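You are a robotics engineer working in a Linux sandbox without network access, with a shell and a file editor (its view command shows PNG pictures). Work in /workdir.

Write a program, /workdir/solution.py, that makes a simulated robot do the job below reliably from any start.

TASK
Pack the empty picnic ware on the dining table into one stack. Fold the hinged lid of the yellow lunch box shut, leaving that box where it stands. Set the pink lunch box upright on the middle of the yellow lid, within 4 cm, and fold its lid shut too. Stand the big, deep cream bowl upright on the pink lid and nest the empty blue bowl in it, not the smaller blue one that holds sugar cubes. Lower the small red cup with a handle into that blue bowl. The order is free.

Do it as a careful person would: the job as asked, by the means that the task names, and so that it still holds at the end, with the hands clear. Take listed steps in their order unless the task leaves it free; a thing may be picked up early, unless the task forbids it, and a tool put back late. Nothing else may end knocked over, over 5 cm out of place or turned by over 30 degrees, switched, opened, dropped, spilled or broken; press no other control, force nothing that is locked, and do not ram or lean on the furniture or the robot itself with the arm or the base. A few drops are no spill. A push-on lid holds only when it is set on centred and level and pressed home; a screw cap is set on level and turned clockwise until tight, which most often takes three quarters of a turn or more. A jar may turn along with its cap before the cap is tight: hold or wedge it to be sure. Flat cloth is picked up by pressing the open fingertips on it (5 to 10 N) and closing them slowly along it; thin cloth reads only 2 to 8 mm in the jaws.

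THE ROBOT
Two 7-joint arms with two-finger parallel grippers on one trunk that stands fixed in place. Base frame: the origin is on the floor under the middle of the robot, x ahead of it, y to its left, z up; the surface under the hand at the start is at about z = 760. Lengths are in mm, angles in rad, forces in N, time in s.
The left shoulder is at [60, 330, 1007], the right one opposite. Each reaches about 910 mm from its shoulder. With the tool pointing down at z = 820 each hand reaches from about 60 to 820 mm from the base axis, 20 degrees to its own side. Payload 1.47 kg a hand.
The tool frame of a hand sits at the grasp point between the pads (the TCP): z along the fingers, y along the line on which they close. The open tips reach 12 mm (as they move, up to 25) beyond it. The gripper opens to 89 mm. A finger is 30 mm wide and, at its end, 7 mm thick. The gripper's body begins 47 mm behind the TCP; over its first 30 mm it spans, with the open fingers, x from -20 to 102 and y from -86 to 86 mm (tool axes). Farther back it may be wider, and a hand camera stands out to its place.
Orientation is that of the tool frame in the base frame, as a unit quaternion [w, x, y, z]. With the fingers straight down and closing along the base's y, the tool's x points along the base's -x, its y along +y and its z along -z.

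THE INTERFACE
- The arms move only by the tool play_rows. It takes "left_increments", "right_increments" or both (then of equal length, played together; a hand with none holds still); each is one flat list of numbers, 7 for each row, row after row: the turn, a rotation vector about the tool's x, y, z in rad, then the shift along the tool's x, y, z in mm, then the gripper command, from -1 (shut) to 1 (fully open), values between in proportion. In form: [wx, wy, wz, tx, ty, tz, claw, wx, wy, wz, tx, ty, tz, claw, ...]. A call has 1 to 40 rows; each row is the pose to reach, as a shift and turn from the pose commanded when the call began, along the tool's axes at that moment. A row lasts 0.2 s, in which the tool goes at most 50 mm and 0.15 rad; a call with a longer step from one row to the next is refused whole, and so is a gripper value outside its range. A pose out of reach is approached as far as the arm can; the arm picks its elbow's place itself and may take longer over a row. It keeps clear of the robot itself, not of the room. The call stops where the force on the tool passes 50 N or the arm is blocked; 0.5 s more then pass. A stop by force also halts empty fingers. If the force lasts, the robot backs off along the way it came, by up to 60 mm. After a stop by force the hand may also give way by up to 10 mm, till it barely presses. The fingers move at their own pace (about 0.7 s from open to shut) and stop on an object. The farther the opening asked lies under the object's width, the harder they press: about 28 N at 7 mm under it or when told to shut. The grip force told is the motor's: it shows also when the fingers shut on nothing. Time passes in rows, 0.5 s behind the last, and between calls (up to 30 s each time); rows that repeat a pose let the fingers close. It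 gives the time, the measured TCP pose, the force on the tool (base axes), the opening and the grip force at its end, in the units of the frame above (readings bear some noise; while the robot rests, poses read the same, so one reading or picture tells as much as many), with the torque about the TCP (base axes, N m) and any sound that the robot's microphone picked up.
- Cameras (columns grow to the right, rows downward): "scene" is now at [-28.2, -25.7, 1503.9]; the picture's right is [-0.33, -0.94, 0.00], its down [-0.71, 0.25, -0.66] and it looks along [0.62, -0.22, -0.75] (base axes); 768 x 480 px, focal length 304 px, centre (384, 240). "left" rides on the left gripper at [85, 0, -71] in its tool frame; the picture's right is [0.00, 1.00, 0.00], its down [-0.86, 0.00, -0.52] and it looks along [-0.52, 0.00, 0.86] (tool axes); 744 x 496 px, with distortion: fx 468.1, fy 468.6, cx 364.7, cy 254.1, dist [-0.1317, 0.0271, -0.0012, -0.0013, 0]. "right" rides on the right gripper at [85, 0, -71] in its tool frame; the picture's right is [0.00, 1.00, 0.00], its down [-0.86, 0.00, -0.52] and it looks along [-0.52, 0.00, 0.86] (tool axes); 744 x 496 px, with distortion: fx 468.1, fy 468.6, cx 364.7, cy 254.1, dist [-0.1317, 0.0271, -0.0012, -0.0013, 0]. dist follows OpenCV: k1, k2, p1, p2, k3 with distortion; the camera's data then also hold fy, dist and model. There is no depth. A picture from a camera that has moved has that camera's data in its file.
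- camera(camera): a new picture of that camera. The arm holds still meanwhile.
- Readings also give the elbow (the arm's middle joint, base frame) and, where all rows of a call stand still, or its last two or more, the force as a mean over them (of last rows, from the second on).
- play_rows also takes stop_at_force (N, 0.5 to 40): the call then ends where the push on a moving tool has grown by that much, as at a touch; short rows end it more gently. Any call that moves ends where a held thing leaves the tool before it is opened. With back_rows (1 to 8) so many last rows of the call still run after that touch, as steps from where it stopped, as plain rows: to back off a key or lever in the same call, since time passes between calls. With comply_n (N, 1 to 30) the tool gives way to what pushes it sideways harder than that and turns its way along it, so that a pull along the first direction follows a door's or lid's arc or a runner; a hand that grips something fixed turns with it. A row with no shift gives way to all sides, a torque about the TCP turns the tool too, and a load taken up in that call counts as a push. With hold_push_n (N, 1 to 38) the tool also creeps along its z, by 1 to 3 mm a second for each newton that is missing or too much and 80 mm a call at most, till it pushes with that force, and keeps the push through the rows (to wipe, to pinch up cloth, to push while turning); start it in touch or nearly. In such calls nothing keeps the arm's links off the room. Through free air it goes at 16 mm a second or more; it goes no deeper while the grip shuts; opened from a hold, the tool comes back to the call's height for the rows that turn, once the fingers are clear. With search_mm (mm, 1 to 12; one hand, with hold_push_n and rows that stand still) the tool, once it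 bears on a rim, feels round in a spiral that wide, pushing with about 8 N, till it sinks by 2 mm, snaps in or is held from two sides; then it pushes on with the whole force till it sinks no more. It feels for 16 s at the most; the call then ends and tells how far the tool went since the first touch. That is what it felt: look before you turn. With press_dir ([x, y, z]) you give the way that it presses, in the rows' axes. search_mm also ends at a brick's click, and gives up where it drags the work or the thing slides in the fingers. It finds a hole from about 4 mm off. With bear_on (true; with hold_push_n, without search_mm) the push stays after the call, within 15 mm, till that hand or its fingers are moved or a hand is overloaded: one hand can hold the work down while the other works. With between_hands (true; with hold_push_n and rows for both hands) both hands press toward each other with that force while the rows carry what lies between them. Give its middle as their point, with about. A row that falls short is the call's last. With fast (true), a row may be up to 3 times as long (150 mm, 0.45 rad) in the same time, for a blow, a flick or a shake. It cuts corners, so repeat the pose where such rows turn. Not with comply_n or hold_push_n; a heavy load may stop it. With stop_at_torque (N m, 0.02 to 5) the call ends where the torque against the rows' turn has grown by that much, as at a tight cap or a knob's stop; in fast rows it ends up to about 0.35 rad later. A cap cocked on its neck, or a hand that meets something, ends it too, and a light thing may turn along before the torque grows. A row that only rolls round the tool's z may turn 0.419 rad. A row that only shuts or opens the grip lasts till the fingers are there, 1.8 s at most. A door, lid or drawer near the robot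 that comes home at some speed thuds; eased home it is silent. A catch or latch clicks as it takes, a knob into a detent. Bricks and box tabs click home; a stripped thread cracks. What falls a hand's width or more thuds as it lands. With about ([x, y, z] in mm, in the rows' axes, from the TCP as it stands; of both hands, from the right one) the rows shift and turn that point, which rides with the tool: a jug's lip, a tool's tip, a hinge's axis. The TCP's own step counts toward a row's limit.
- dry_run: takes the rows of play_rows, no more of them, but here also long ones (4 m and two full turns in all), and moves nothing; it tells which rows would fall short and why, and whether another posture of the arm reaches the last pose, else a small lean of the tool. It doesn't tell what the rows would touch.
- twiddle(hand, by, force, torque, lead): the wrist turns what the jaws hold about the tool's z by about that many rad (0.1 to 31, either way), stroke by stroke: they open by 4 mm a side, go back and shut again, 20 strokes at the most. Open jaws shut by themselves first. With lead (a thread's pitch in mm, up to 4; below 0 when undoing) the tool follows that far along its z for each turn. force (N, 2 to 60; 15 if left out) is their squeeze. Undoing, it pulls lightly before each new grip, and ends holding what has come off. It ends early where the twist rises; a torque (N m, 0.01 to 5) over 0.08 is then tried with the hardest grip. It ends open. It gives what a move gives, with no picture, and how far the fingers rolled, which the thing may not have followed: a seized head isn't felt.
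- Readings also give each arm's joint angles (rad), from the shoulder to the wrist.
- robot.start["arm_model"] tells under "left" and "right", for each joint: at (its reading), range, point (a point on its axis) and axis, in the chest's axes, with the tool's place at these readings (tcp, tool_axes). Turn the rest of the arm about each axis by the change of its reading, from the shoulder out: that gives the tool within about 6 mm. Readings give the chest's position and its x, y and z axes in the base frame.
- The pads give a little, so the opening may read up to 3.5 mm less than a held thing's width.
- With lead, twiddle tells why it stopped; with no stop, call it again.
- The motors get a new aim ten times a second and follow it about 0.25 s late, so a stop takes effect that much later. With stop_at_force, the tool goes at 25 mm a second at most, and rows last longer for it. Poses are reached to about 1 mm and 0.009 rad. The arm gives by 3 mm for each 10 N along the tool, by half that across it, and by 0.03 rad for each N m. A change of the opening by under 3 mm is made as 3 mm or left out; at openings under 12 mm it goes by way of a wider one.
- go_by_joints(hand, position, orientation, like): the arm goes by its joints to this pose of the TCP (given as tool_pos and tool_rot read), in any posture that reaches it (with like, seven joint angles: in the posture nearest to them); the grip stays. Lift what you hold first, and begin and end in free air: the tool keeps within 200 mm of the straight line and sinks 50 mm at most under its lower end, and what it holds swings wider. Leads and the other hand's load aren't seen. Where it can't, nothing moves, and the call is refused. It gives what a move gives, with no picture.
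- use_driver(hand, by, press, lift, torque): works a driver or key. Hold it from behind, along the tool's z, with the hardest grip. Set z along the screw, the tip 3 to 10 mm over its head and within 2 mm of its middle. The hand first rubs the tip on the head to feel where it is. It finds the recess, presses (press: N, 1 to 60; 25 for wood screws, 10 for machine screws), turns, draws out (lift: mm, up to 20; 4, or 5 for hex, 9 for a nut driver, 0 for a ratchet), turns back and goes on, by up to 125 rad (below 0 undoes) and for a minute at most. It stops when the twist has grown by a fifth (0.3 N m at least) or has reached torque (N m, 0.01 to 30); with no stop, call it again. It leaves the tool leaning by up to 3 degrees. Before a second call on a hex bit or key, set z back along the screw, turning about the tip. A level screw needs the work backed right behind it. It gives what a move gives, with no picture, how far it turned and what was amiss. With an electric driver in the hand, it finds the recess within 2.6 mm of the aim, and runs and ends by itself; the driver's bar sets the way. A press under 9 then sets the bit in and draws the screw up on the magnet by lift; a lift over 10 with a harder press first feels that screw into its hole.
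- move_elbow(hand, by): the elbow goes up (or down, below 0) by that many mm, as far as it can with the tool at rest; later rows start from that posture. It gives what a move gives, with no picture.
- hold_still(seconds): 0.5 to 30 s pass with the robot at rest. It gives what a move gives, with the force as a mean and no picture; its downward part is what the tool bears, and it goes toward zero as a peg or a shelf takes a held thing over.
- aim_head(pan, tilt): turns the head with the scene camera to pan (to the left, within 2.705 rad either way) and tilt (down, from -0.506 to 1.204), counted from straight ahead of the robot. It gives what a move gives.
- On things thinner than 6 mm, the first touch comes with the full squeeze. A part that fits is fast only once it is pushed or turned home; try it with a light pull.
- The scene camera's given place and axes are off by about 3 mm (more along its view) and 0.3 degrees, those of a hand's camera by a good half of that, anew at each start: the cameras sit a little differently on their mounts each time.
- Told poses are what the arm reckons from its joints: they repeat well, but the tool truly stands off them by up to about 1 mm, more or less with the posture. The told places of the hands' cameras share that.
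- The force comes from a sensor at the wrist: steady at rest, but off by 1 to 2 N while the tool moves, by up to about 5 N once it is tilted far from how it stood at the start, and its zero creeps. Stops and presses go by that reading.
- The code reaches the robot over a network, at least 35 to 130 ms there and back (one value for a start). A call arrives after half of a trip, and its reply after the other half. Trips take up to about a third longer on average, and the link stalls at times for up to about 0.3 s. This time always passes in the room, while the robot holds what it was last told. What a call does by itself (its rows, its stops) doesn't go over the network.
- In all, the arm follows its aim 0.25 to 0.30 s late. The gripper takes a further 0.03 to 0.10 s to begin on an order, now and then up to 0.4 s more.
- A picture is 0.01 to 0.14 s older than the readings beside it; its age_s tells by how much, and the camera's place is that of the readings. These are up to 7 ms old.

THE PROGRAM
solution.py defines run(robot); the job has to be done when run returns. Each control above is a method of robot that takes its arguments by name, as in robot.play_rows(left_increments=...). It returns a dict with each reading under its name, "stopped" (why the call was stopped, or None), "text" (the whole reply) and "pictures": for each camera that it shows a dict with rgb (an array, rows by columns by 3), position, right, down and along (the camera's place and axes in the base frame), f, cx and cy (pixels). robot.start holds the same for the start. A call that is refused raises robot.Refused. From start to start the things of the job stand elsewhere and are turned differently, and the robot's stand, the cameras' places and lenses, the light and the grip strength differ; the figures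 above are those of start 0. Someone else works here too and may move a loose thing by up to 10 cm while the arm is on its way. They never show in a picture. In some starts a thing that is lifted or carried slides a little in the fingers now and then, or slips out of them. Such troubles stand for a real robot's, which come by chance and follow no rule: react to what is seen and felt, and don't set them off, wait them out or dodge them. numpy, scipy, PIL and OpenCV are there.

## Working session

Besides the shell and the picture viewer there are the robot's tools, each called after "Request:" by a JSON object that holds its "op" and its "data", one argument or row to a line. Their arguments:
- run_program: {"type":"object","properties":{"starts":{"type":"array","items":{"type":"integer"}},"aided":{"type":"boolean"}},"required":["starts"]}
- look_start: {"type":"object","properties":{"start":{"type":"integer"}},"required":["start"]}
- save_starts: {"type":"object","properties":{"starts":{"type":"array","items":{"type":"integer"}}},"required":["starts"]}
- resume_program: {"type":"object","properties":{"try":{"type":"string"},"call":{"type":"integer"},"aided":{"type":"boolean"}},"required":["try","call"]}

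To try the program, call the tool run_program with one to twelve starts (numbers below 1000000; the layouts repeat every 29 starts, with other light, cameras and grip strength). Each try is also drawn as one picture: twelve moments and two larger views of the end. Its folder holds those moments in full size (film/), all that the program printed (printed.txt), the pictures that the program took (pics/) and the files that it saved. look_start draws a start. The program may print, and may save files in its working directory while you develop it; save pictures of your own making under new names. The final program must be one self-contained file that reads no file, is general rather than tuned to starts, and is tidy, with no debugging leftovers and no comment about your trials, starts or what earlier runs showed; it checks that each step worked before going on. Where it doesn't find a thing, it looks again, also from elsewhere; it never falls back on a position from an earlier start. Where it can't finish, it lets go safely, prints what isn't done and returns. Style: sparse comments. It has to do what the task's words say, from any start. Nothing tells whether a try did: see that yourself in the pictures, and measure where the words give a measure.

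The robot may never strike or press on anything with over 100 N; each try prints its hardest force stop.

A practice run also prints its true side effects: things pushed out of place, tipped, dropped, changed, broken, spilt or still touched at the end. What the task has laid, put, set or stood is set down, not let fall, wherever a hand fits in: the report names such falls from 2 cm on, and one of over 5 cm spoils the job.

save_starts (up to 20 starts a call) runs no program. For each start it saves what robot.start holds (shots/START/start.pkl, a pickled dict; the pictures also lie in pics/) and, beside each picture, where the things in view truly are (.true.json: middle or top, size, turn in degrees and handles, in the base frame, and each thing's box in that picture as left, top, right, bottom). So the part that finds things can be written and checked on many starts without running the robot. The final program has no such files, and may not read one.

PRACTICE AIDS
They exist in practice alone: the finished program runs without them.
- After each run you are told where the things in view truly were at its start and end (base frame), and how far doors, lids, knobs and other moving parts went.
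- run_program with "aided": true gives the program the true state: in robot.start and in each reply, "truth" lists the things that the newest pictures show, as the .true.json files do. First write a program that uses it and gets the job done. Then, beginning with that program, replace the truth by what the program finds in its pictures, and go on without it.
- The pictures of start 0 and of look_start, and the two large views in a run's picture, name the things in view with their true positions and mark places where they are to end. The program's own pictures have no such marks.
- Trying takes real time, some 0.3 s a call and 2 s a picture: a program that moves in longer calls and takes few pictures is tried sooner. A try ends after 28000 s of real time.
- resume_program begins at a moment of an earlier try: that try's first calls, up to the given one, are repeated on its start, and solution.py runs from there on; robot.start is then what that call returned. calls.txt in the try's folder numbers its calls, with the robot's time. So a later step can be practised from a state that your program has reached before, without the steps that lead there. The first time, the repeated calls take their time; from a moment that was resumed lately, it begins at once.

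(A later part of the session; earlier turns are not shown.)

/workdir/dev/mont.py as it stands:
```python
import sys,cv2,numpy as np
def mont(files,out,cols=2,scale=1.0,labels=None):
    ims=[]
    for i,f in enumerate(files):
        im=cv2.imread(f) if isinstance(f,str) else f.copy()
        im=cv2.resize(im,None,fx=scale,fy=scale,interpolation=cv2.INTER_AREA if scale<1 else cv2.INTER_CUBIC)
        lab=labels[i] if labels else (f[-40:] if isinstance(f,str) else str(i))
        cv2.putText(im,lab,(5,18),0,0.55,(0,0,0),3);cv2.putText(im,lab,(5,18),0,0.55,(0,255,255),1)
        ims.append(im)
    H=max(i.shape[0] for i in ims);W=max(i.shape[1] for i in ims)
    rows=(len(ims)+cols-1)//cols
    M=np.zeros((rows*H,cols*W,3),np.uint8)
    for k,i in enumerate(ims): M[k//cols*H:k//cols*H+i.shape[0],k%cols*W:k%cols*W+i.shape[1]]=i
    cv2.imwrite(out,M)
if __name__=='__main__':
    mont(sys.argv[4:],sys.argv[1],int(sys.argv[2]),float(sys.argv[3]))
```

View /workdir/view/a.png

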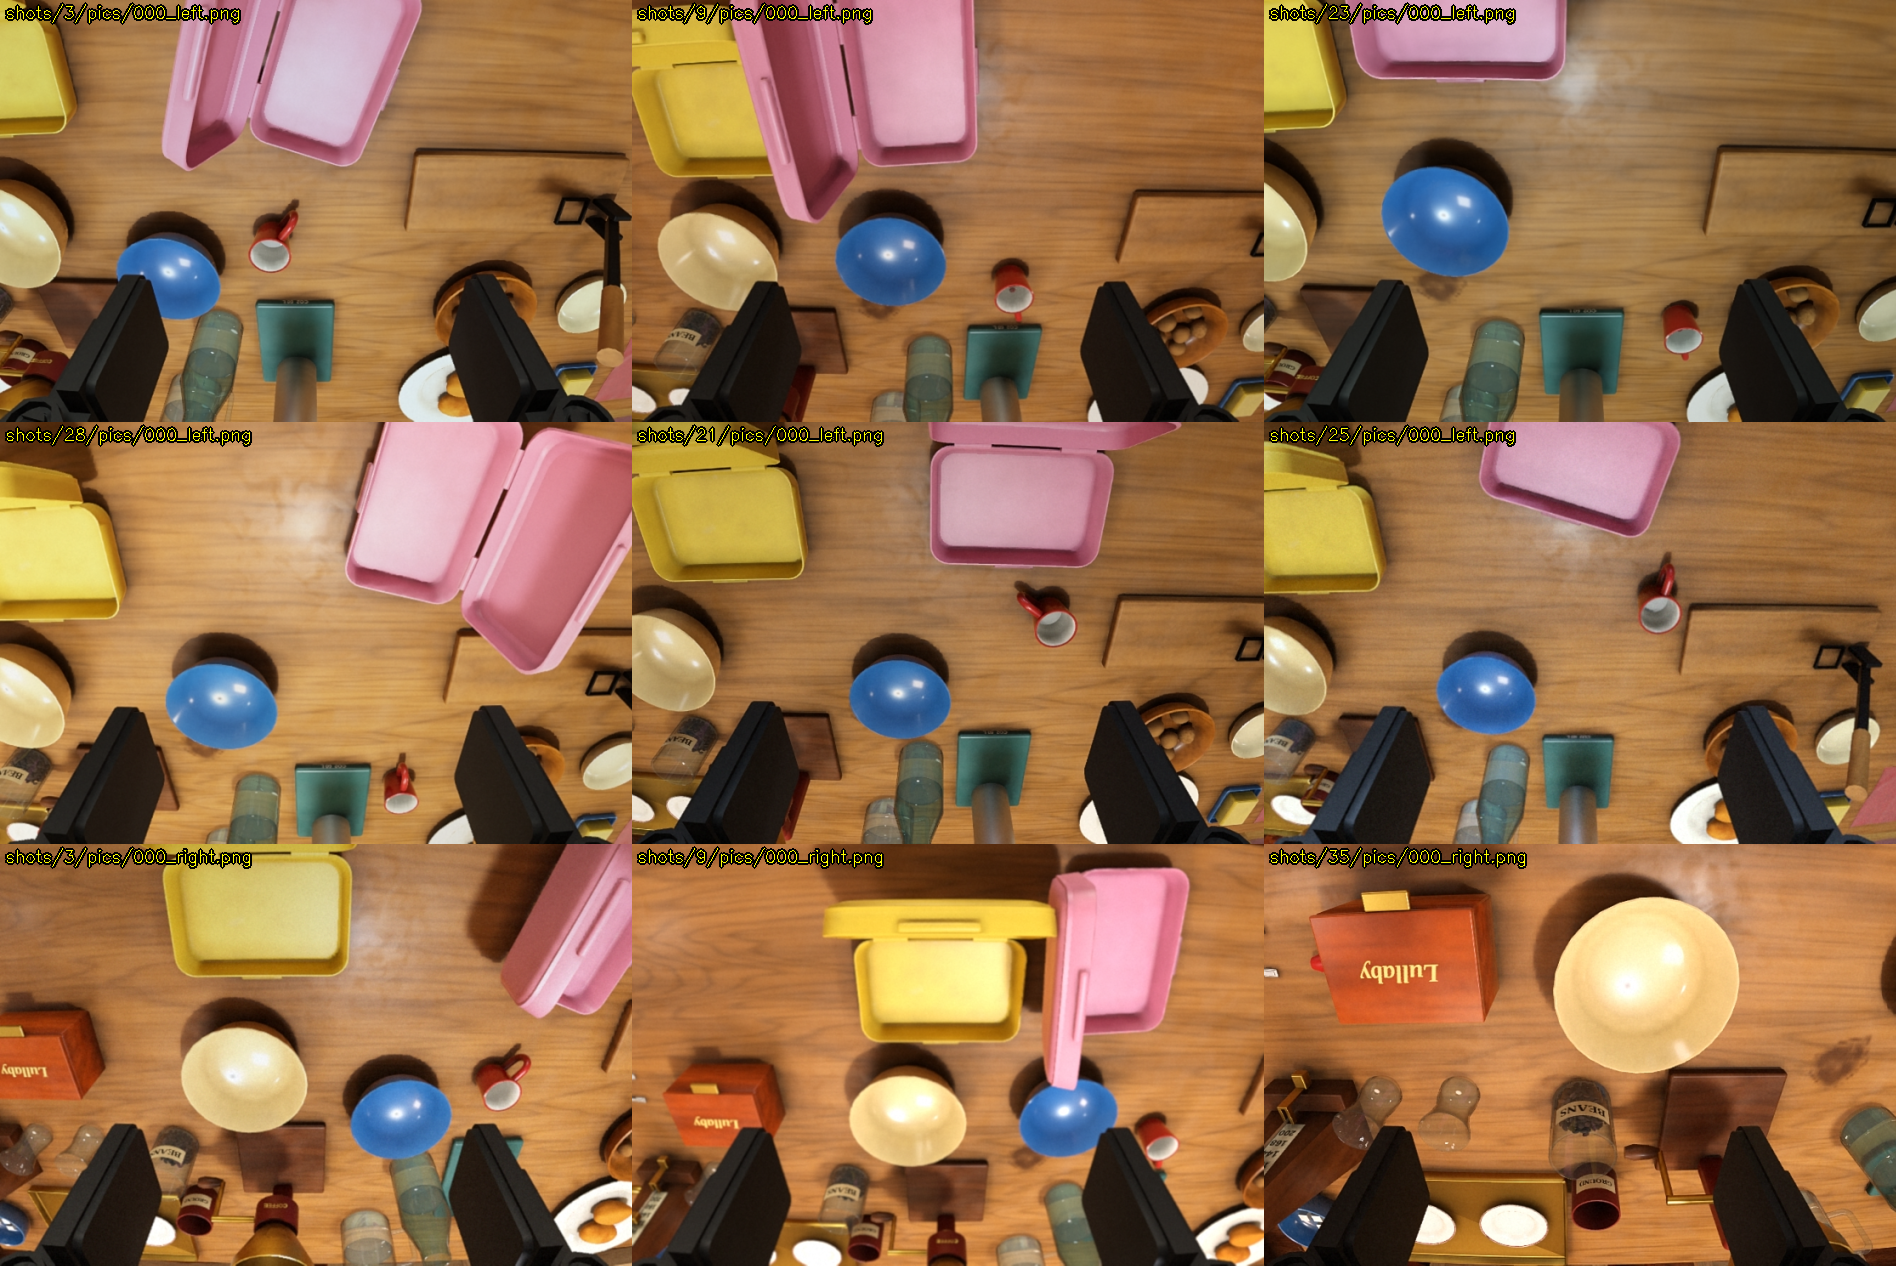

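Request:
{"op": "look_start", "data": {
  "start": 28
}}

```text
t: 0.0
left_tool_pos: [368.5, 133.0, 1149.3]
left_tool_rot: [0.0, 0.0, 1.0, 0.0]
left_ft_force: [0.0, 0.0, 0.0]
left_ft_torque: [0.0, 0.0, 0.0]
left_finger_gap: 88.7
left_finger_force: 0.2
left_joint angles: [0.991, -0.363, -0.321, 1.857, -0.112, 1.63, -2.457]
left_elbow: [41.8, 387.1, 1299.0]
right_tool_pos: [355.6, -164.3, 1212.4]
right_tool_rot: [0.0, 0.0, 1.0, 0.0]
right_ft_force: [0.0, 0.0, 0.0]
right_ft_torque: [0.0, 0.0, 0.0]
right_finger_gap: 88.7
right_finger_force: 0.1
right_joint angles: [1.15, -0.4, -0.435, 1.667, -0.171, 1.836, -2.442]
right_elbow: [51.1, -403.0, 1295.0]
chest position: [0.0, 0.2, 1006.8]
chest axes: [[1.0, 0.0, 0.0], [0.0, 1.0, 0.0], [0.0, 0.0, 1.0]]
head pan, tilt: [0.147, 0.801]
pictures: runs/003_start28/pics/000_scene.png, runs/003_start28/pics/000_right.png, runs/003_start28/pics/000_left.png
```

```bash
cd /workdir; cat > dev/cups.py <<'E'
import json,cv2,numpy as np,sys
sys.path.insert(0,'dev')
from mont import mont
ims=[];labs=[]
for s in range(40):
    for t in json.load(open(f'shots/{s}/pics/000_left.true.json'))['things']:
        if t['name']=='coffee cup':
            b=t['box'];c=((b[0]+b[2])//2,(b[1]+b[3])//2)
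            im=cv2.imread(f'shots/{s}/pics/000_left.png');im=cv2.copyMakeBorder(im,60,60,60,60,0)
            ims.append(im[c[1]+10:c[1]+110,c[0]+10:c[0]+110]);labs.append(f"{s} t{t['tilt']}")
mont(ims,'view/a.png',10,1.7,labs)
E
python3 dev/cups.py
```

```text
(no output)
```

View /workdir/view/a.png

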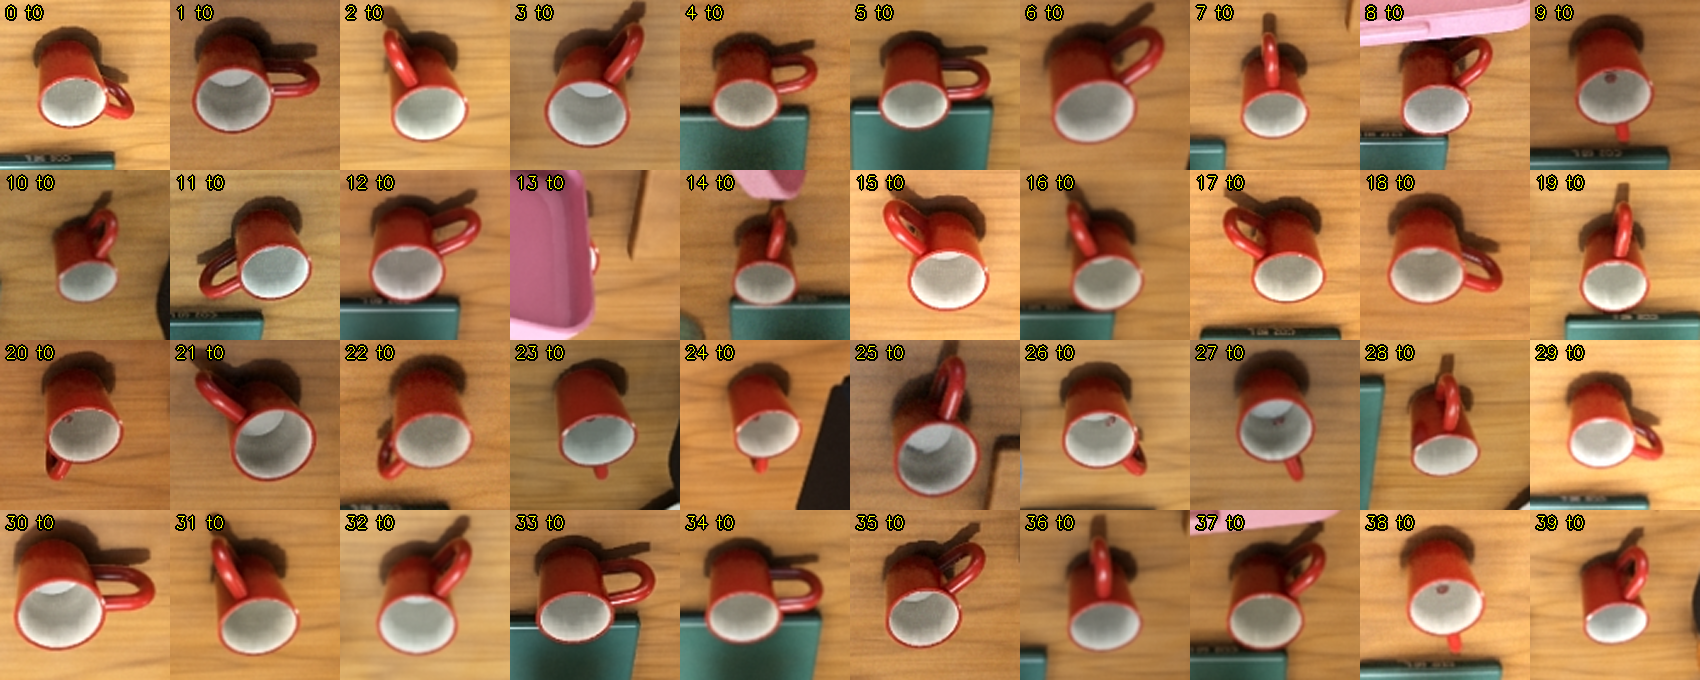

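```bash
cd /workdir; cat > dev/xlib.py <<'E'
import pickle, time
import numpy as np, cv2
from scipy.spatial.transform import Rotation as Rot
Z=np.array([0,0,1.0])
def rot(v): return Rot.from_rotvec(v).as_matrix()
def rotz(a): return rot([0,0,a])
DOWN=np.diag([-1.0,1.0,-1.0])
def unit(v): v=np.asarray(v,float); return v/np.linalg.norm(v)
class X:
    def __init__(s,robot):
        s.r=robot; s.st=dict(robot.start); s.grip={h:(1.0 if s.st[h+'_finger_gap']>80 else -1.0) for h in('left','right')}; s.n=0; s.truth={}
        s.up(robot.start)
    def up(s,rep):
        s.st.update(rep); s.last=rep
        for t in rep.get('truth',[]) or []: s.truth[t['name']]=t
        return rep
    def pose(s,h):
        q=s.st[h+'_tool_rot']; return np.array(s.st[h+'_tool_pos']),Rot.from_quat([q[1],q[2],q[3],q[0]]).as_matrix()
    def path(s,h,way,step=35,turn=0.12,grip=None,hold=0,**kw):
        if grip is not None: s.grip[h]=grip
        p,R=s.pose(h); P=[]
        for q,Q in way:
            q=np.asarray(q,float); Q=R if Q is None else Q
            w=Rot.from_matrix(R.T@Q).as_rotvec()
            n=max(1,int(np.ceil(max(np.linalg.norm(q-p)/step,np.linalg.norm(w)/turn))))
            P+=[(p+(q-p)*k/n,R@rot(w*k/n)) for k in range(1,n+1)]
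            p,R=q,Q
        P+=[P[-1]]*hold
        for i in range(0,len(P),40):
            p,R=s.pose(h); rows=[]
            for q,Q in P[i:i+40]: rows+=[*Rot.from_matrix(R.T@Q).as_rotvec(),*(R.T@(q-p)),s.grip[h]]
            rep=s.up(s.r.play_rows(**{h+'_increments':[float(x) for x in rows]},**kw))
            if rep['stopped']: print('STOPPED',rep['stopped']); break
        return rep
    def go(s,h,p,R=None,**kw): return s.path(h,[(p,R)],**kw)
    def jaw(s,h,g,n=4):
        s.grip[h]=g
        return s.up(s.r.play_rows(**{h+'_increments':[0,0,0,0,0,0,g]*n}))
    def pic(s,c,tag=''):
        rep=s.up(s.r.camera(camera=c)); return rep['pictures'][c]
    def show(s,h,tag=''):
        d=s.st; print(tag,'t',d['t'],h,d[h+'_tool_pos'],'F',d[h+'_ft_force'],'T',d[h+'_ft_torque'],'gap',d[h+'_finger_gap'],d[h+'_finger_force'],'q',d[h+'_joint angles'],[l for l in d['text'].split('\n') if not l.startswith(('left_','right_','t:','chest','head'))])
E
cat > dev/x1.py <<'E'
def run(robot):
    x=X(robot)
    print(robot.start.keys())
    Y=np.array([390,-150,760.])
    x.go('right',[330,-150,1080],DOWN); x.show('right'); print(x.last['text']); print(x.last.keys(), x.last['pictures'].keys())
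    x.go('right',[430,-150,1030],rot([0,np.radians(25),0])@DOWN); x.show('right'); x.pic('right'); print(x.last['text'])
    x.go('right',[390,-420,1030],rotz(np.pi/2)@DOWN); x.show('right');
    x.go('right',[390,-330,900],rotz(np.pi/2)@rot([0,np.radians(-25),0])@DOWN); x.show('right'); x.pic('right')
    x.go('right',[390,-350,800],rotz(np.pi/2)@rot([0,np.radians(-50),0])@DOWN); x.show('right'); x.pic('right')
    x.go('right',[390,-350,1000],rotz(np.pi/2)@DOWN); x.show('right')
    x.jaw('right',-1); x.show('right'); x.pic('right')
    x.go('right',[350,-400,820],DOWN); x.show('right')
    x.go('right',[350,-400,760],DOWN,step=3,stop_at_force=4); x.show('right','touch closed'); x.pic('scene')
    x.go('right',[350,-400,820],DOWN); x.jaw('right',-0.4)
    x.go('right',[350,-400,760],DOWN,step=3,stop_at_force=4); x.show('right','touch -.4'); x.pic('right')
    x.go('right',[350,-400,820],DOWN); x.jaw('right',0.3)
    x.go('right',[350,-400,760],DOWN,step=3,stop_at_force=4); x.show('right','touch .3'); x.pic('right')
    x.go('right',[350,-400,820],DOWN); x.jaw('right',1)
    x.go('right',[350,-400,760],DOWN,step=3,stop_at_force=4); x.show('right','touch 1')
    x.go('right',[350,-400,1050],DOWN)
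    x.go('right',[560,-180,1050],DOWN)
    x.go('right',[600,-180,920],rot([0,np.radians(10),0])@DOWN); x.pic('right')
    x.go('right',[560,-180,1050],DOWN)
    x.go('right',[350,-400,1050],DOWN)
    x.go('left',[520,150,1050],DOWN)
    x.go('left',[620,50,900],rot([0,np.radians(10),0])@DOWN); x.pic('left')
    x.go('left',[520,150,1050],DOWN)
    x.go('left',[520,380,1050],rotz(-np.radians(55))@DOWN)
    x.go('left',[520,330,850],rotz(-np.radians(55))@rot([0,np.radians(-35),0])@DOWN); x.pic('left')
    x.go('left',[520,380,1050],rotz(-np.radians(55))@DOWN)
    print(x.truth)
E
cat dev/xlib.py dev/x1.py > solution.py
```

```text
(no output)
```

Request:
{"op": "run_program", "data": {
  "starts": [3],
  "aided": true
}}

```text
start 3: the program ran to its end; ended at 60 s after 39 calls; force stops 0; side effects: none; picture: runs/004_start3/film.png
truly, at the start (base frame, mm): lunch box lid middle [278.0, -150.0, 870.0], turned to 105.0 degrees (shut 0.0, open 105.0); lunch box middle [391.0, 267.0, 781.0], turned 161.0 degrees; second lunch box lid middle [355.0, 161.0, 870.0], turned to 105.0 degrees (shut 0.0, open 105.0); mixing bowl middle [600.0, -180.0, 795.0], turned 90.0 degrees; soup bowl middle [675.0, 43.0, 791.0], turned -104.0 degrees; coffee cup middle [617.0, 201.0, 788.0], turned 145.0 degrees; lunch box middle [390.0, -150.0, 781.0], turned 90.0 degrees; soda siphon stand gas button middle [830.0, 220.0, 1170.0], slid to -0.0 (shut 0.0, open 6.0); soda stand head middle [830.0, 220.0, 1145.0], slid to 0.0 (shut 0.0, open 150.0); nutcracker lever middle [580.0, 579.0, 939.0], turned to 0.0 degrees (shut 0.0, open 60.0)
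truly, at the end (base frame, mm): lunch box lid middle [278.0, -150.0, 870.0], turned to 105.0 degrees (shut 0.0, open 105.0); lunch box middle [391.0, 267.0, 781.0], turned 161.0 degrees; second lunch box lid middle [355.0, 161.0, 870.0], turned to 105.0 degrees (shut 0.0, open 105.0); mixing bowl middle [600.0, -180.0, 795.0], turned 90.0 degrees; soup bowl middle [675.0, 43.0, 791.0], turned -104.0 degrees; coffee cup middle [617.0, 201.0, 788.0], turned 145.0 degrees; nutcracker lever middle [580.0, 579.0, 939.0], turned to 0.0 degrees (shut 0.0, open 60.0); music box lid middle [568.0, -480.0, 840.0], turned to -0.0 degrees (shut 0.0, open 100.0); nutcracker middle [560.0, 535.0, 796.0], turned -90.0 degrees; music box middle [570.0, -480.0, 797.0], turned -90.0 degrees; music box crank middle [580.0, -507.0, 800.0], turned to 0.0 degrees (shut 0.0, open 360.0); soda stand head middle [830.0, 220.0, 1145.0], slid to 0.0 (shut 0.0, open 150.0); soda siphon stand gas button middle [830.0, 220.0, 1170.0], slid to -0.0 (shut 0.0, open 6.0); whole walnut middle [746.0, 503.0, 780.0], turned -34.0 degrees; lunch box middle [390.0, -150.0, 781.0], turned 90.0 degrees; whole walnut middle [719.0, 540.0, 779.0], turned -98.0 degrees
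truly, parts that move: lunch box lid turns from 0 (shut) to 105 (open) degrees: 105 at the start, 105 to 105 on the way, 105 at the end; second lunch box lid turns from 0 (shut) to 105 (open) degrees: 105 at the start, 105 to 105 on the way, 105 at the end; soda siphon stand gas button slides from 0 (shut) to 6 (open) mm: -0 at the start, -0 to -0 on the way, -0 at the end; soda stand head slides from 0 (shut) to 150 (open) mm: 0 at the start, 0 to 0 on the way, 0 at the end; nutcracker lever turns from 0 (shut) to 60 (open) degrees: 0 at the start, 0 to 0 on the way, 0 at the end; music box lid turns from 0 (shut) to 100 (open) degrees: -0 at the start, -0 to -0 on the way, -0 at the end; coffee mill crank turns from 0 (shut) to 360 (open) degrees: 0 at the start, 0 to 0 on the way, 0 at the end; music box crank turns from 0 (shut) to 360 (open) degrees: 0 at the start, 0 to 0 on the way, 0 at the end
0.0, 150.0]}, 'nutcracker lever': {'name': 'nutcracker lever', 'centre': [580.0, 579.0, 939.0], 'handles': [[580.0, 535.0, 1002.0]], 'moves': 'turns', 'axis': [1.0, 0.0, 0.0], 'pivot': [580.0, 664.0, 818.0], 'now': 0.0, 'shut_open': [0.0, 60.0]}, 'music box lid': {'name': 'music box lid', 'centre': [568.0, -480.0, 840.0], 'handles': [[508.0, -480.0, 840.0]], 'moves': 'turns', 'axis': [0.0, 1.0, 0.0], 'pivot': [622.0, -480.0, 838.0], 'now': -0.0, 'shut_open': [0.0, 100.0]}, 'coffee mill crank': {'name': 'coffee mill crank', 'centre': [790.0, -233.0, 861.0], 'handles': [[790.0, -257.0, 833.0]], 'moves': 'turns', 'axis': [0.0, 1.0, 0.0], 'pivot': [790.0, -173.0, 903.0], 'now': 0.0, 'shut_open': [0.0, 360.0]}, 'coffee mill': {'name': 'coffee mill', 'centre': [803.0, -140.0, 878.0], 'size': [150.0, 165.0, 235.0], 'yaw': -90.0, 'tilt': 0, 'foot_top_z': [760.0, 995.0]}, 'music box':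 {'name': 'music box', 'centre': [570.0, -480.0, 797.0], 'size': [140.0, 100.0, 75.0], 'yaw': -90.0, 'tilt': 0, 'foot_top_z': [760.0, 835.0]}, 'coffee bean jar': {'name': 'coffee bean jar', 'centre': [770.0, -320.0, 810.0], 'size': [74.0, 74.0, 100.0], 'yaw': -90.0, 'tilt': 0, 'foot_top_z': [760.0, 860.0]}, 'tea glass': {'name': 'tea glass', 'centre': [750.0, -470.0, 803.0], 'size': [58.0, 57.0, 86.0], 'yaw': 90.0, 'tilt': 0, 'foot_top_z': [760.0, 846.0]}, 'tea spoon': {'name': 'tea spoon', 'centre': [590.0, -719.0, 763.0], 'size': [114.0, 21.0, 5.0], 'yaw': 86.0, 'tilt': 0, 'foot_top_z': [760.0, 765.0]}, 'soda bottle': {'name': 'soda bottle', 'centre': [820.0, 90.0, 857.0], 'size': [80.0, 78.0, 195.0], 'yaw': 90.0, 'tilt': 0, 'foot_top_z': [760.0, 955.0]}, 'ground coffee tin': {'name': 'ground coffee tin', 'centre': [910.0, -300.0, 795.0], 'size': [66.0, 66.0, 70.0], 'yaw': -90.0, 'tilt': 0, 'foot_top_z': [760.0, 830.0]}, 'soda siphon stand': {'name': 'soda siphon stand', 'centre': [862.0, 220.0, 980.0], 'size': [130.0, 205.0, 440.0], 'yaw': -90.0, 'tilt': 0, 'foot_top_z': [760.0, 1200.0]}, 'water jug': {'name': 'water jug', 'centre': [983.0, 40.0, 835.0], 'size': [142.0, 98.0, 151.0], 'yaw': 110.0, 'tilt': 0, 'foot_top_z': [760.0, 911.0], 'handles': [[961.0, 100.0, 835.0]]}, 'nutcracker': {'name': 'nutcracker', 'centre': [560.0, 535.0, 796.0], 'size': [310.0, 120.0, 72.0], 'yaw': -90.0, 'tilt': 0, 'foot_top_z': [760.0, 832.0]}, 'whole walnut': {'name': 'whole walnut', 'centre': [787.0, 501.0, 777.0], 'size': [36.0, 31.0, 31.0], 'yaw': 39.0, 'tilt': 27, 'foot_top_z': [753.0, 800.0]}}
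```

```bash
cd /workdir; ls runs/004_start3 runs/004_start3/pics runs/004_start3/film| tr '\n' ' '; head -c 7000 runs/004_start3/printed.txt | cut -c1-420; head -5 runs/004_start3/calls.txt | cut -c1-300
```

```text
runs/004_start3: calls.txt film film.png pics printed.txt solution.py  runs/004_start3/film: 00_0s.png 01_8s.png 02_16s.png 03_19s.png 04_25s.png 05_31s.png 06_31s.png 07_38s.png 08_45s.png 09_50s.png 10_57s.png 11_60s.png  runs/004_start3/pics: 000_left.json 000_left.png 000_right.json 000_right.png 000_scene.json 000_scene.png 003_right.json 003_right.png 007_right.json 007_right.png 009_right.json 009_right.png 012_right.json 012_right.png 016_scene.json 016_scene.png 021_right.json 021_right.png 026_right.json 026_right.png 035_right.json 035_right.png 041_left.json 041_left.png 046_left.json 046_left.png dict_keys(['stopped', 'text', 't', 'left_tool_pos', 'left_tool_rot', 'left_ft_force', 'left_ft_torque', 'left_finger_gap', 'left_finger_force', 'left_joint angles', 'left_elbow', 'right_tool_pos', 'right_tool_rot', 'right_ft_force', 'right_ft_torque', 'right_finger_gap', 'right_finger_force', 'right_joint angles', 'right_elbow', 'chest position', 'chest axes', 'head pan, tilt', 'truth', 'pictures', 'arm_model'])
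 t 1.6 right [330.1, -150.6, 1080.0] F [-0.2, 0.0, -0.1] T [0.01, -0.03, 0.0] gap 88.8 0.0 q [0.66, -0.524, -0.054, 2.203, -0.028, 1.461, -2.527] ["right joints allow a turn about the tool's z of: [6.283, -1.92]"]
t: 1.6
left_tool_pos: [393.8, 244.3, 1172.3]
left_tool_rot: [-0.001, -0.002, 1.0, -0.001]
left_ft_force: [0.1, 0.0, 0.0]
left_ft_torque: [0.0, 0.01, 0.0]
left_finger_gap: 88.8
left_finger_force: 0.0
left_joint angles: [1.447, -0.634, -0.733, 1.799, -0.419, 1.819, -2.428]
left_elbow: [77.1, 474.9, 1266.0]
right_tool_pos: [330.1, -150.6, 1080.0]
right_tool_rot: [0.001, 0.0, 1.0, 0.0]
right_ft_force: [-0.2, 0.0, -0.1]
right_ft_torque: [0.01, -0.03, 0.0]
right_finger_gap: 88.8
right_finger_force: 0.0
right_joint angles: [0.66, -0.524, -0.054, 2.203, -0.028, 1.461, -2.527]
right_elbow: [-17.9, -393.9, 1286.9]
right joints allow a turn about the tool's z of: [6.283, -1.92]
chest position: [0.1, 0.2, 1006.9]
chest axes: [[1.0, 0.0, 0.0], [0.0, 1.0, 0.0], [0.0, 0.0, 1.0]]
head pan, tilt: [0.124, 0.979]
dict_keys(['stopped', 'text', 't', 'left_tool_pos', 'left_tool_rot', 'left_ft_force', 'left_ft_torque', 'left_finger_gap', 'left_finger_force', 'left_joint angles', 'left_elbow', 'right_tool_pos', 'right_tool_rot', 'right_ft_force', 'right_ft_torque', 'right_finger_gap', 'right_finger_force', 'right_joint angles', 'right_elbow', "right joints allow a turn about the tool's z of", 'chest position', 'chest axes', 'head 
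 t 3.1 right [430.4, -149.8, 1030.4] F [-0.2, 0.0, -0.4] T [0.01, -0.01, 0.0] gap 88.8 0.1 q [0.592, 0.122, -0.251, 1.696, 0.175, 1.74, -2.812] ["right joints allow a turn about the tool's z of: [5.934, -0.175]"]
taken
 t 8.1 right [397.0, -364.0, 1029.9] F [-0.1, -0.1, 0.0] T [0.01, -0.04, 0.0] gap 88.8 0.1 q [-0.833, 1.854, 2.646, 2.037, -1.161, 2.724, -3.061] ["right hand out of reach, approached as far as the arm can: row 12 (row 12: the arm would meet the robot's body; short by 18.0 mm and 0.105 rad)", "right joints allow a turn about the tool's z of: [6.283, 0.0]"]
 t 8.9 right [396.9, -362.5, 1028.8] F [-0.4, -0.1, 0.1] T [0.03, -0.07, 0.0] gap 88.8 0.1 q [-0.831, 1.855, 2.644, 2.04, -1.161, 2.724, -3.067] ["right hand out of reach, approached as far as the arm can: row 1 (row 1: the arm would meet the robot's body; short by 21.0 mm and 0.087 rad)", "right joints allow a turn about the tool's z of: [6.283, 0.0]"]
 t 9.8 right [396.9, -362.5, 1028.8] F [0.0, -0.4, -0.2] T [0.06, 0.0, -0.01] gap 88.8 0.1 q [-0.831, 1.855, 2.644, 2.04, -1.161, 2.724, -3.067] ["right hand out of reach, approached as far as the arm can: row 1 (row 1: the arm would meet the robot's body; short by 25.0 mm and 0.105 rad)", "right joints allow a turn about the tool's z of: [6.283, 0.0]"]
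 t 10.7 right [396.9, -362.6, 1028.9] F [-0.2, -0.2, 0.1] T [0.02, -0.04, 0.0] gap 88.8 0.1 q [-0.831, 1.855, 2.644, 2.04, -1.161, 2.724, -3.067] ["right hand out of reach, approached as far as the arm can: row 1 (row 1: the arm would meet the robot's body; short by 11.0 mm and 0.105 rad)", "right joints allow a turn about the tool's z of: [6.283, 0.0]"]
 t 12.7 right [396.9, -362.5, 1028.9] F [-0.2, -0.2, 0.0] T [0.03, -0.04, 0.0] gap 0.0 22.4 q [-0.831, 1.855, 2.644, 2.04, -1.161, 2.724, -3.067] ["right joints allow a turn about the tool's z of: [6.283, 0.0]"]
 t 15.6 right [349.7, -399.3, 819.7] F [-0.1, -0.1, 0.2] T [0.01, -0.03, 0.01] gap 0.0 22.4 q [-1.906, 1.873, 1.824, 2.69, -1.471, 1.953, -2.375] ["right joints allow a turn about the tool's z of: [5.411, -0.698]"]
STOPPED stopped in row 14 (right hand): the force on the tool changed by as much as was asked; the commanded pose now lies on the row's line, as far along as the tool got
touch closed t 18.9 right [349.9, -400.0, 784.5] F [-0.4, -0.3, 0.3] T [0.04, -0.05, 0.0] gap 0.0 21.9 q [-1.986, 1.674, 1.67, 2.719, -1.524, 1.71, -2.41] ["right joints allow a turn about the tool's z of: [5.411, -0.524]", "stopped in row 14 (right hand): the force on the tool changed by as much as was asked; the commanded pose now lies on the row's line, as far along as the tool got"]
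STOPPED stopped in row 14 (right hand): the force on the tool changed by as much as was asked; the commanded pose now lies on the row's line, as far along as the tool got
touch -.4 t 24.9 right [350.0, -400.2, 785.3] F [-0.2, -0.1, 0.6] T [0.04, -0.02, 0.01] gap 26.8 0.0 q [-1.99, 1.667, 1.67, 2.717, -1.517, 1.7, -2.414] ["right joints allow a turn about the tool's z of: [5.411, -0.524]", "stopped in row 14 (right hand): the force on the tool changed by as much as was asked; the commanded pose now lies on the row's line, as far along as the tool got"]
STOPPED stopped in row 15 (right hand): the force on the tool changed by as much as was asked; the commanded pose now lies on the row's line, as far along as the tool got
touch .3 t 31.3 right [349.8, -399.8, 781.6] F [0.0, -0.1, 0.1] T [0.03, 0.01, 0.0] gap 58.0 0.0 q [-1.995, 1.656, 1.656, 2.721, -1.527, 1.684, -2.416] ["right joints allow a turn about the tool's z of: [5.411, -0.524]", "stopped in row 15 (right hand): the force on the tool changed by as much as was asked; the commanded pose now lies on the row's line, as far along as the tool got"]
STOPPED stopped in row 19 (right hand): the force on the tool changed by as much as was asked; the commanded pose now lies on the row's line, as far along as the tool got
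touch 1 t 38.5 right [350.2, -400.1, 772.1] F [0.3, -0.4, 0.4] T [0.03, 0.05, 0.0] gap 88.8 0.5 q [-1.998, 1.658, 1.621, 2.723, -1.56, 1.67, -2.419] ["right joints allow a turn about the tool's z of: [5.411, -0.524]", "stopped in row 19 (right hand): the force on the tool changed by as much as was asked; the commanded pose now lies on the row's line, as far along as the tool got"]
{'lunch box lid': {'name': 'lunch box lid', 'centre': [278.0, -150.0, 870.0], 'handles': [[276.0, -150.0, 941.0]], 'moves': 'turns', 'axis': [0.0, -1.0, 0.0], 'pivot': [319.0, -150.0, 804.0], 'now': 105.0, 'shut_open': [0.0, 105.0]}, 'lunch box': {'name': 'lunch box', 'centre': [390.0, -150.0, 781.0], 'size': [210.0, 138.0, 43.0], 'yaw': 90.0, 'tilt': 0, 'foot_top_z': [760.0, 803.0]}, 'second lunch box lid': {'name':
1 1.6 s play_rows
2 3.1 s play_rows
3 3.1 s camera
4 8.1 s play_rows
5 8.9 s play_rows
```

View /workdir/runs/004_start3/film.png

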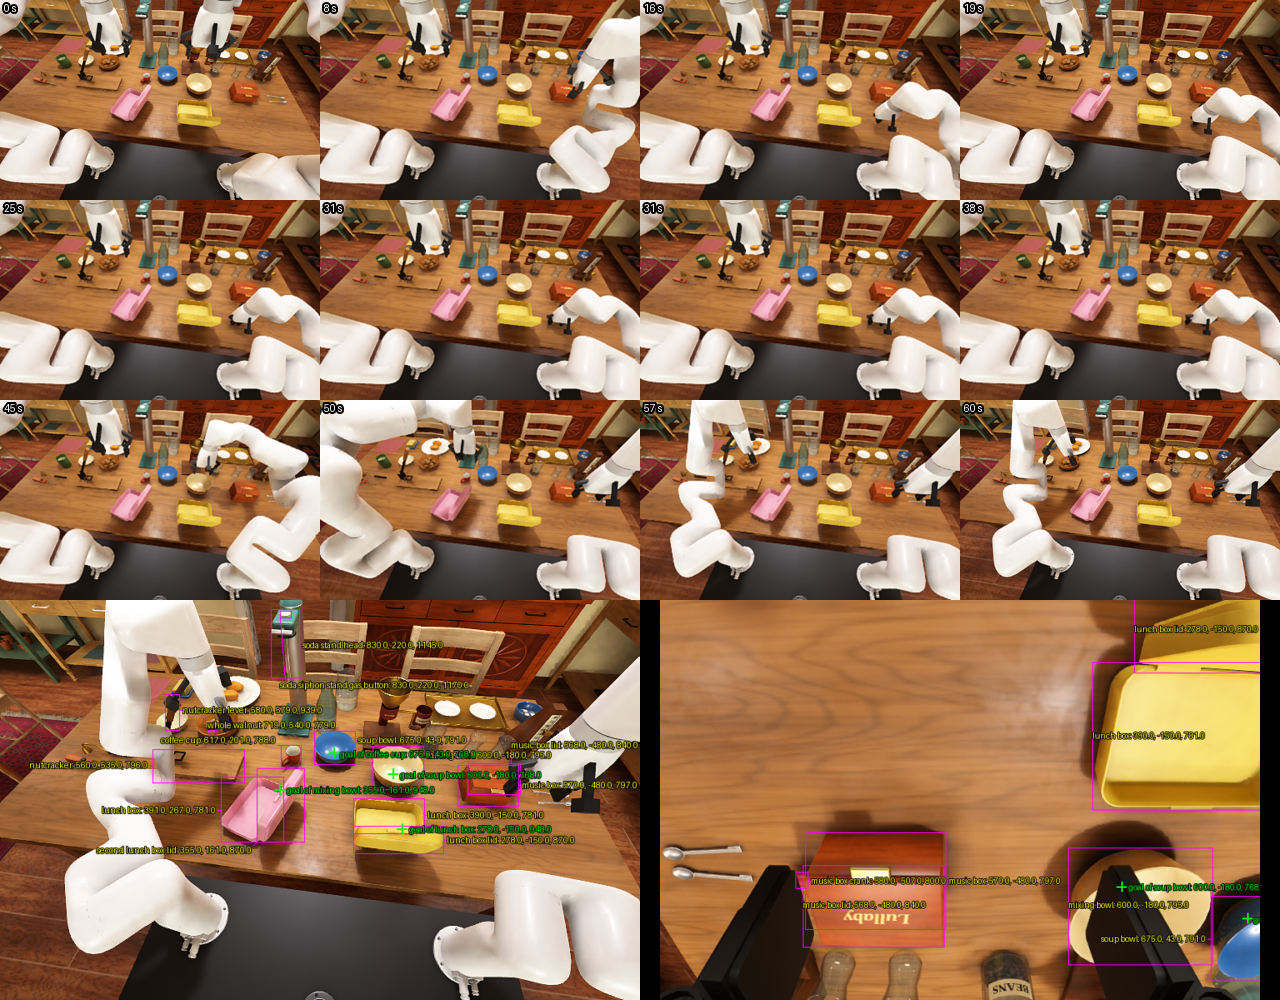

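```bash
cd /workdir; python3 dev/mont.py view/a.png 3 0.85 runs/004_start3/pics/{003_right,007_right,012_right,021_right,035_right,041_left}.png; tail -c 3000 runs/004_start3/printed.txt | head -c 10; ls runs/004_start3/pics/*png | wc -l
```

```text
5.0, 'tilt13
```

View /workdir/view/a.png

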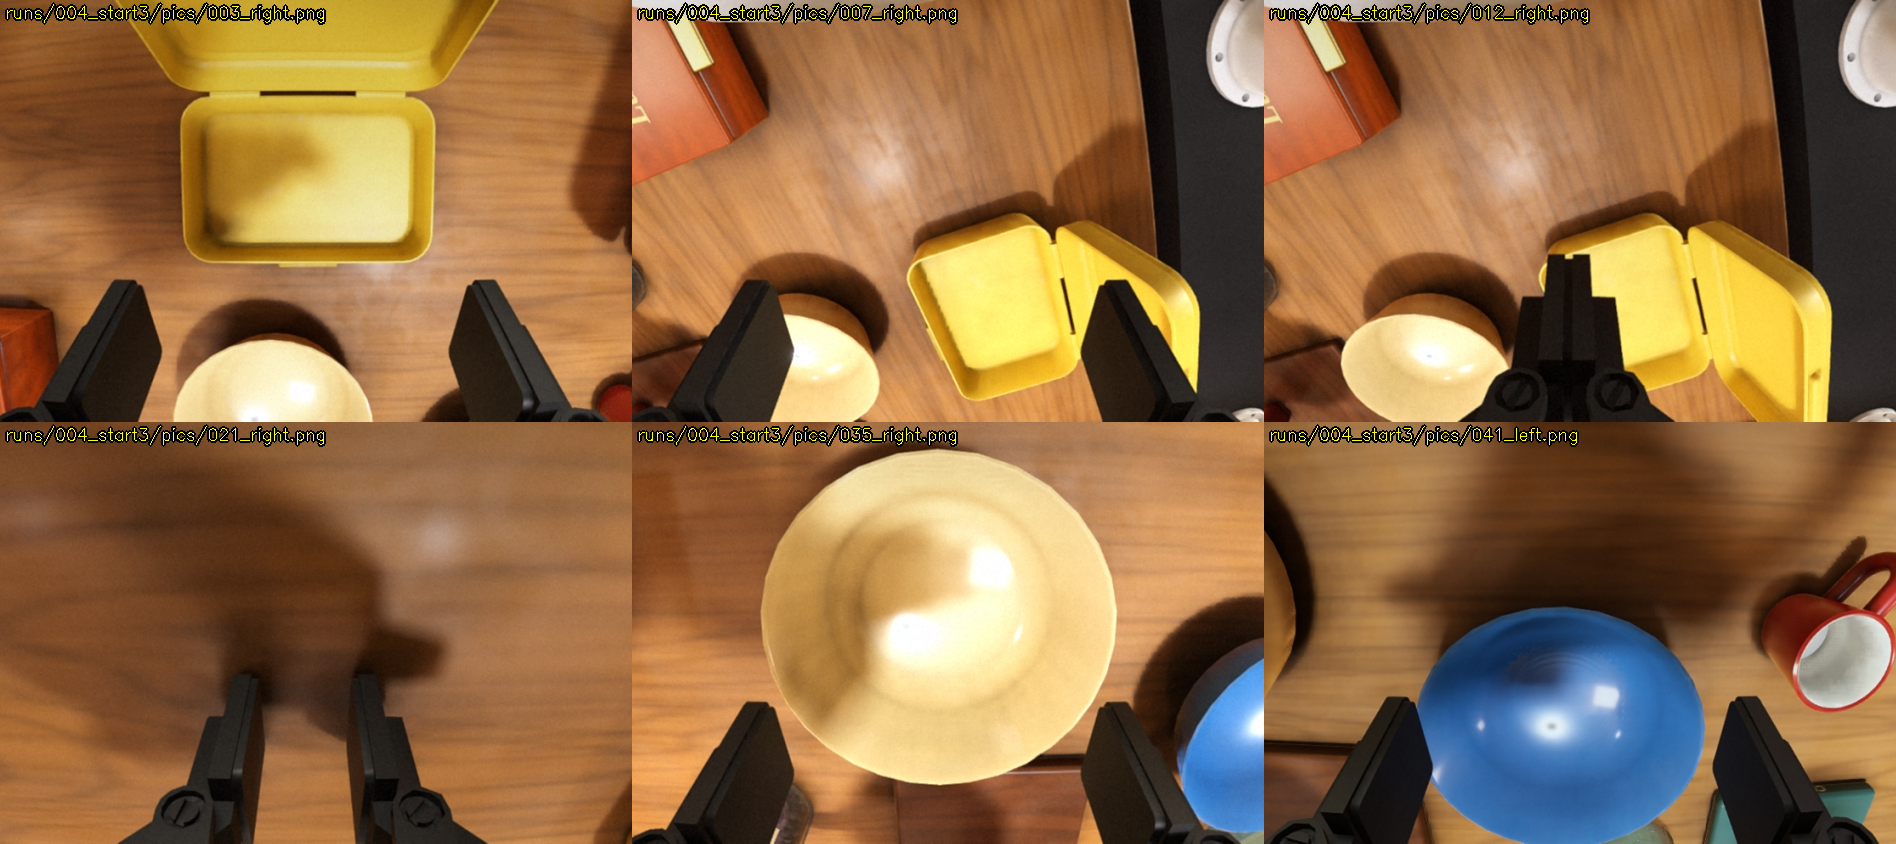

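```bash
cd /workdir; cat > dev/x2.py <<'E'
def run(robot):
    x=X(robot)
    def lid(): 
        x.pic('scene'); return [(t['name'][:12],t.get('now'),t['centre']) for t in x.last['truth'] if 'lunch' in t['name']]
    # side view with the right hand, looking along +y
    x.go('right',[400,-330,1100],rotz(-1.0)@DOWN)
    x.go('right',[420,-380,1100],rotz(-3.0)@DOWN); x.show('right')
    x.go('right',[390,-340,1050],rotz(-4.71)@DOWN); x.show('right')
    x.go('right',[370,-330,900],rotz(-4.71)@rot([0,np.radians(-40),0])@DOWN); x.show('right'); x.pic('right')
    x.go('right',[400,-330,790],rotz(-5.1)@rot([0,np.radians(-50),0])@DOWN); x.show('right'); x.pic('right')
    x.go('right',[370,-400,860],rotz(-4.71)@rot([0,np.radians(-55),0])@DOWN); x.show('right'); x.pic('right')
    H=np.array([319,-150,804.])
    def pt(a,r=115,n=30):
        a=np.radians(a); return H+r*np.array([np.cos(a),0,np.sin(a)])+n*np.array([-np.sin(a),0,np.cos(a)])+[-15,0,25]
    x.go('left',[300,0,1100],DOWN,grip=-0.3); x.show('left')
    x.go('left',pt(115)+[0,0,80],DOWN); x.show('left')
    x.go('left',pt(115),DOWN,step=15); x.show('left')
    for a in [105,100,95,90,80,70,60,50,40,30,20,15,10,5,2,0,-2,-4]:
        x.go('left',pt(a),DOWN,step=8,stop_at_force=25); x.show('left',a); 
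        if a in (90,60,30,10,0): x.pic('right'); print([(t['name'][:12],t.get('now'),t['centre']) for t in x.last['truth'] if 'lunch' in t['name']])
    x.go('left',pt(0)+[0,0,100],DOWN); x.pic('right'); print(x.last['truth'])
E
cat dev/xlib.py dev/x2.py > solution.py
```

```text
(no output)
```

Request:
{"op": "run_program", "data": {
  "starts": [3],
  "aided": true
}}

```text
start 3: the program ran to its end; ended at 45 s after 37 calls; force stops 0; side effects: none; picture: runs/005_start3/film.png
truly, at the start (base frame, mm): lunch box lid middle [278.0, -150.0, 870.0], turned to 105.0 degrees (shut 0.0, open 105.0); lunch box middle [391.0, 267.0, 781.0], turned 161.0 degrees; second lunch box lid middle [355.0, 161.0, 870.0], turned to 105.0 degrees (shut 0.0, open 105.0); mixing bowl middle [600.0, -180.0, 795.0], turned 90.0 degrees; soup bowl middle [675.0, 43.0, 791.0], turned -104.0 degrees; coffee cup middle [617.0, 201.0, 788.0], turned 145.0 degrees; lunch box middle [390.0, -150.0, 781.0], turned 90.0 degrees; soda siphon stand gas button middle [830.0, 220.0, 1170.0], slid to -0.0 (shut 0.0, open 6.0); soda stand head middle [830.0, 220.0, 1145.0], slid to 0.0 (shut 0.0, open 150.0); nutcracker lever middle [580.0, 579.0, 939.0], turned to 0.0 degrees (shut 0.0, open 60.0)
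truly, at the end (base frame, mm): lunch box lid middle [394.0, -148.0, 827.0], turned to -0.0 degrees (shut 0.0, open 105.0); lunch box middle [391.0, 267.0, 781.0], turned 161.0 degrees; second lunch box lid middle [355.0, 161.0, 870.0], turned to 105.0 degrees (shut 0.0, open 105.0); mixing bowl middle [600.0, -180.0, 795.0], turned 90.0 degrees; soup bowl middle [675.0, 43.0, 791.0], turned -104.0 degrees; coffee cup middle [617.0, 201.0, 788.0], turned 145.0 degrees; lunch box middle [391.0, -148.0, 782.0], turned 90.0 degrees; music box lid middle [568.0, -480.0, 840.0], turned to -0.0 degrees (shut 0.0, open 100.0); music box middle [570.0, -480.0, 797.0], turned -90.0 degrees; coffee mill crank middle [790.0, -233.0, 861.0], turned to 0.0 degrees (shut 0.0, open 360.0); tea glass middle [750.0, -470.0, 803.0], turned 90.0 degrees; tea spoon middle [590.0, -719.0, 763.0], turned 86.0 degrees; coffee mill middle [803.0, -140.0, 878.0], turned -90.0 degrees; coffee bean jar middle [770.0, -320.0, 810.0], turned -90.0 degrees; tea glass middle [750.0, -570.0, 803.0], turned 90.0 degrees
truly, parts that move: lunch box lid turns from 0 (shut) to 105 (open) degrees: 105 at the start, -0 to 105 on the way, -0 at the end; second lunch box lid turns from 0 (shut) to 105 (open) degrees: 105 at the start, 105 to 105 on the way, 105 at the end; soda siphon stand gas button slides from 0 (shut) to 6 (open) mm: -0 at the start, -0 to -0 on the way, -0 at the end; soda stand head slides from 0 (shut) to 150 (open) mm: 0 at the start, 0 to 0 on the way, 0 at the end; nutcracker lever turns from 0 (shut) to 60 (open) degrees: 0 at the start, 0 to 0 on the way, 0 at the end; music box lid turns from 0 (shut) to 100 (open) degrees: -0 at the start, -0 to -0 on the way, -0 at the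 end; coffee mill crank turns from 0 (shut) to 360 (open) degrees: 0 at the start, 0 to 0 on the way, 0 at the end
ves': 'turns', 'axis': [0.0, -1.0, 0.0], 'pivot': [320.0, -148.0, 805.0], 'now': -0.0, 'shut_open': [0.0, 105.0]}, {'name': 'lunch box', 'centre': [391.0, 267.0, 781.0], 'size': [210.0, 138.0, 43.0], 'yaw': 161.0, 'tilt': 0, 'foot_top_z': [760.0, 803.0]}, {'name': 'second lunch box lid', 'centre': [355.0, 161.0, 870.0], 'handles': [[355.0, 159.0, 941.0]], 'moves': 'turns', 'axis': [0.95, -0.32, 0.0], 'pivot': [368.0, 200.0, 804.0], 'now': 105.0, 'shut_open': [0.0, 105.0]}, {'name': 'mixing bowl', 'centre': [600.0, -180.0, 795.0], 'size': [170.0, 166.0, 71.0], 'yaw': 90.0, 'tilt': 0, 'foot_top_z': [760.0, 831.0]}, {'name': 'soup bowl', 'centre': [675.0, 43.0, 791.0], 'size': [150.0, 146.0, 61.0], 'yaw': -104.0, 'tilt': 0, 'foot_top_z': [760.0, 821.0]}, {'name': 'coffee cup', 'centre': [617.0, 201.0, 788.0], 'size': [95.0, 57.0, 55.0], 'yaw': 145.0, 'tilt': 0, 'foot_top_z': [760.0, 815.0], 'handles': [[583.0, 224.0, 791.0]]}, {'name': 'lunch box', 'centre': [391.0, -148.0, 782.0], 'size': [210.0, 138.0, 43.0], 'yaw': 90.0, 'tilt': 0, 'foot_top_z': [760.0, 803.0]}, {'name': 'music box lid', 'centre': [568.0, -480.0, 840.0], 'handles': [[508.0, -480.0, 840.0]], 'moves': 'turns', 'axis': [0.0, 1.0, 0.0], 'pivot': [622.0, -480.0, 838.0], 'now': -0.0, 'shut_open': [0.0, 100.0]}, {'name': 'music box', 'centre': [570.0, -480.0, 797.0], 'size': [140.0, 100.0, 75.0], 'yaw': -90.0, 'tilt': 0, 'foot_top_z': [760.0, 835.0]}, {'name': 'tea spoon', 'centre': [550.0, -719.0, 763.0], 'size': [114.0, 21.0, 5.0], 'yaw': 95.0, 'tilt': 0, 'foot_top_z': [760.0, 765.0]}, {'name': 'coffee mill crank', 'centre': [790.0, -233.0, 861.0], 'handles': [[790.0, -257.0, 833.0]], 'moves': 'turns',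 'axis': [0.0, 1.0, 0.0], 'pivot': [790.0, -173.0, 903.0], 'now': 0.0, 'shut_open': [0.0, 360.0]}, {'name': 'tea glass', 'centre': [750.0, -470.0, 803.0], 'size': [58.0, 57.0, 86.0], 'yaw': 90.0, 'tilt': 0, 'foot_top_z': [760.0, 846.0]}, {'name': 'tea spoon', 'centre': [590.0, -719.0, 763.0], 'size': [114.0, 21.0, 5.0], 'yaw': 86.0, 'tilt': 0, 'foot_top_z': [760.0, 765.0]}, {'name': 'coffee mill', 'centre': [803.0, -140.0, 878.0], 'size': [150.0, 165.0, 235.0], 'yaw': -90.0, 'tilt': 0, 'foot_top_z': [760.0, 995.0]}, {'name': 'coffee bean jar', 'centre': [770.0, -320.0, 810.0], 'size': [74.0, 74.0, 100.0], 'yaw': -90.0, 'tilt': 0, 'foot_top_z': [760.0, 860.0]}, {'name': 'tea glass', 'centre': [750.0, -570.0, 803.0], 'size': [58.0, 57.0, 86.0], 'yaw': 90.0, 'tilt': 0, 'foot_top_z': [760.0, 846.0]}]
```

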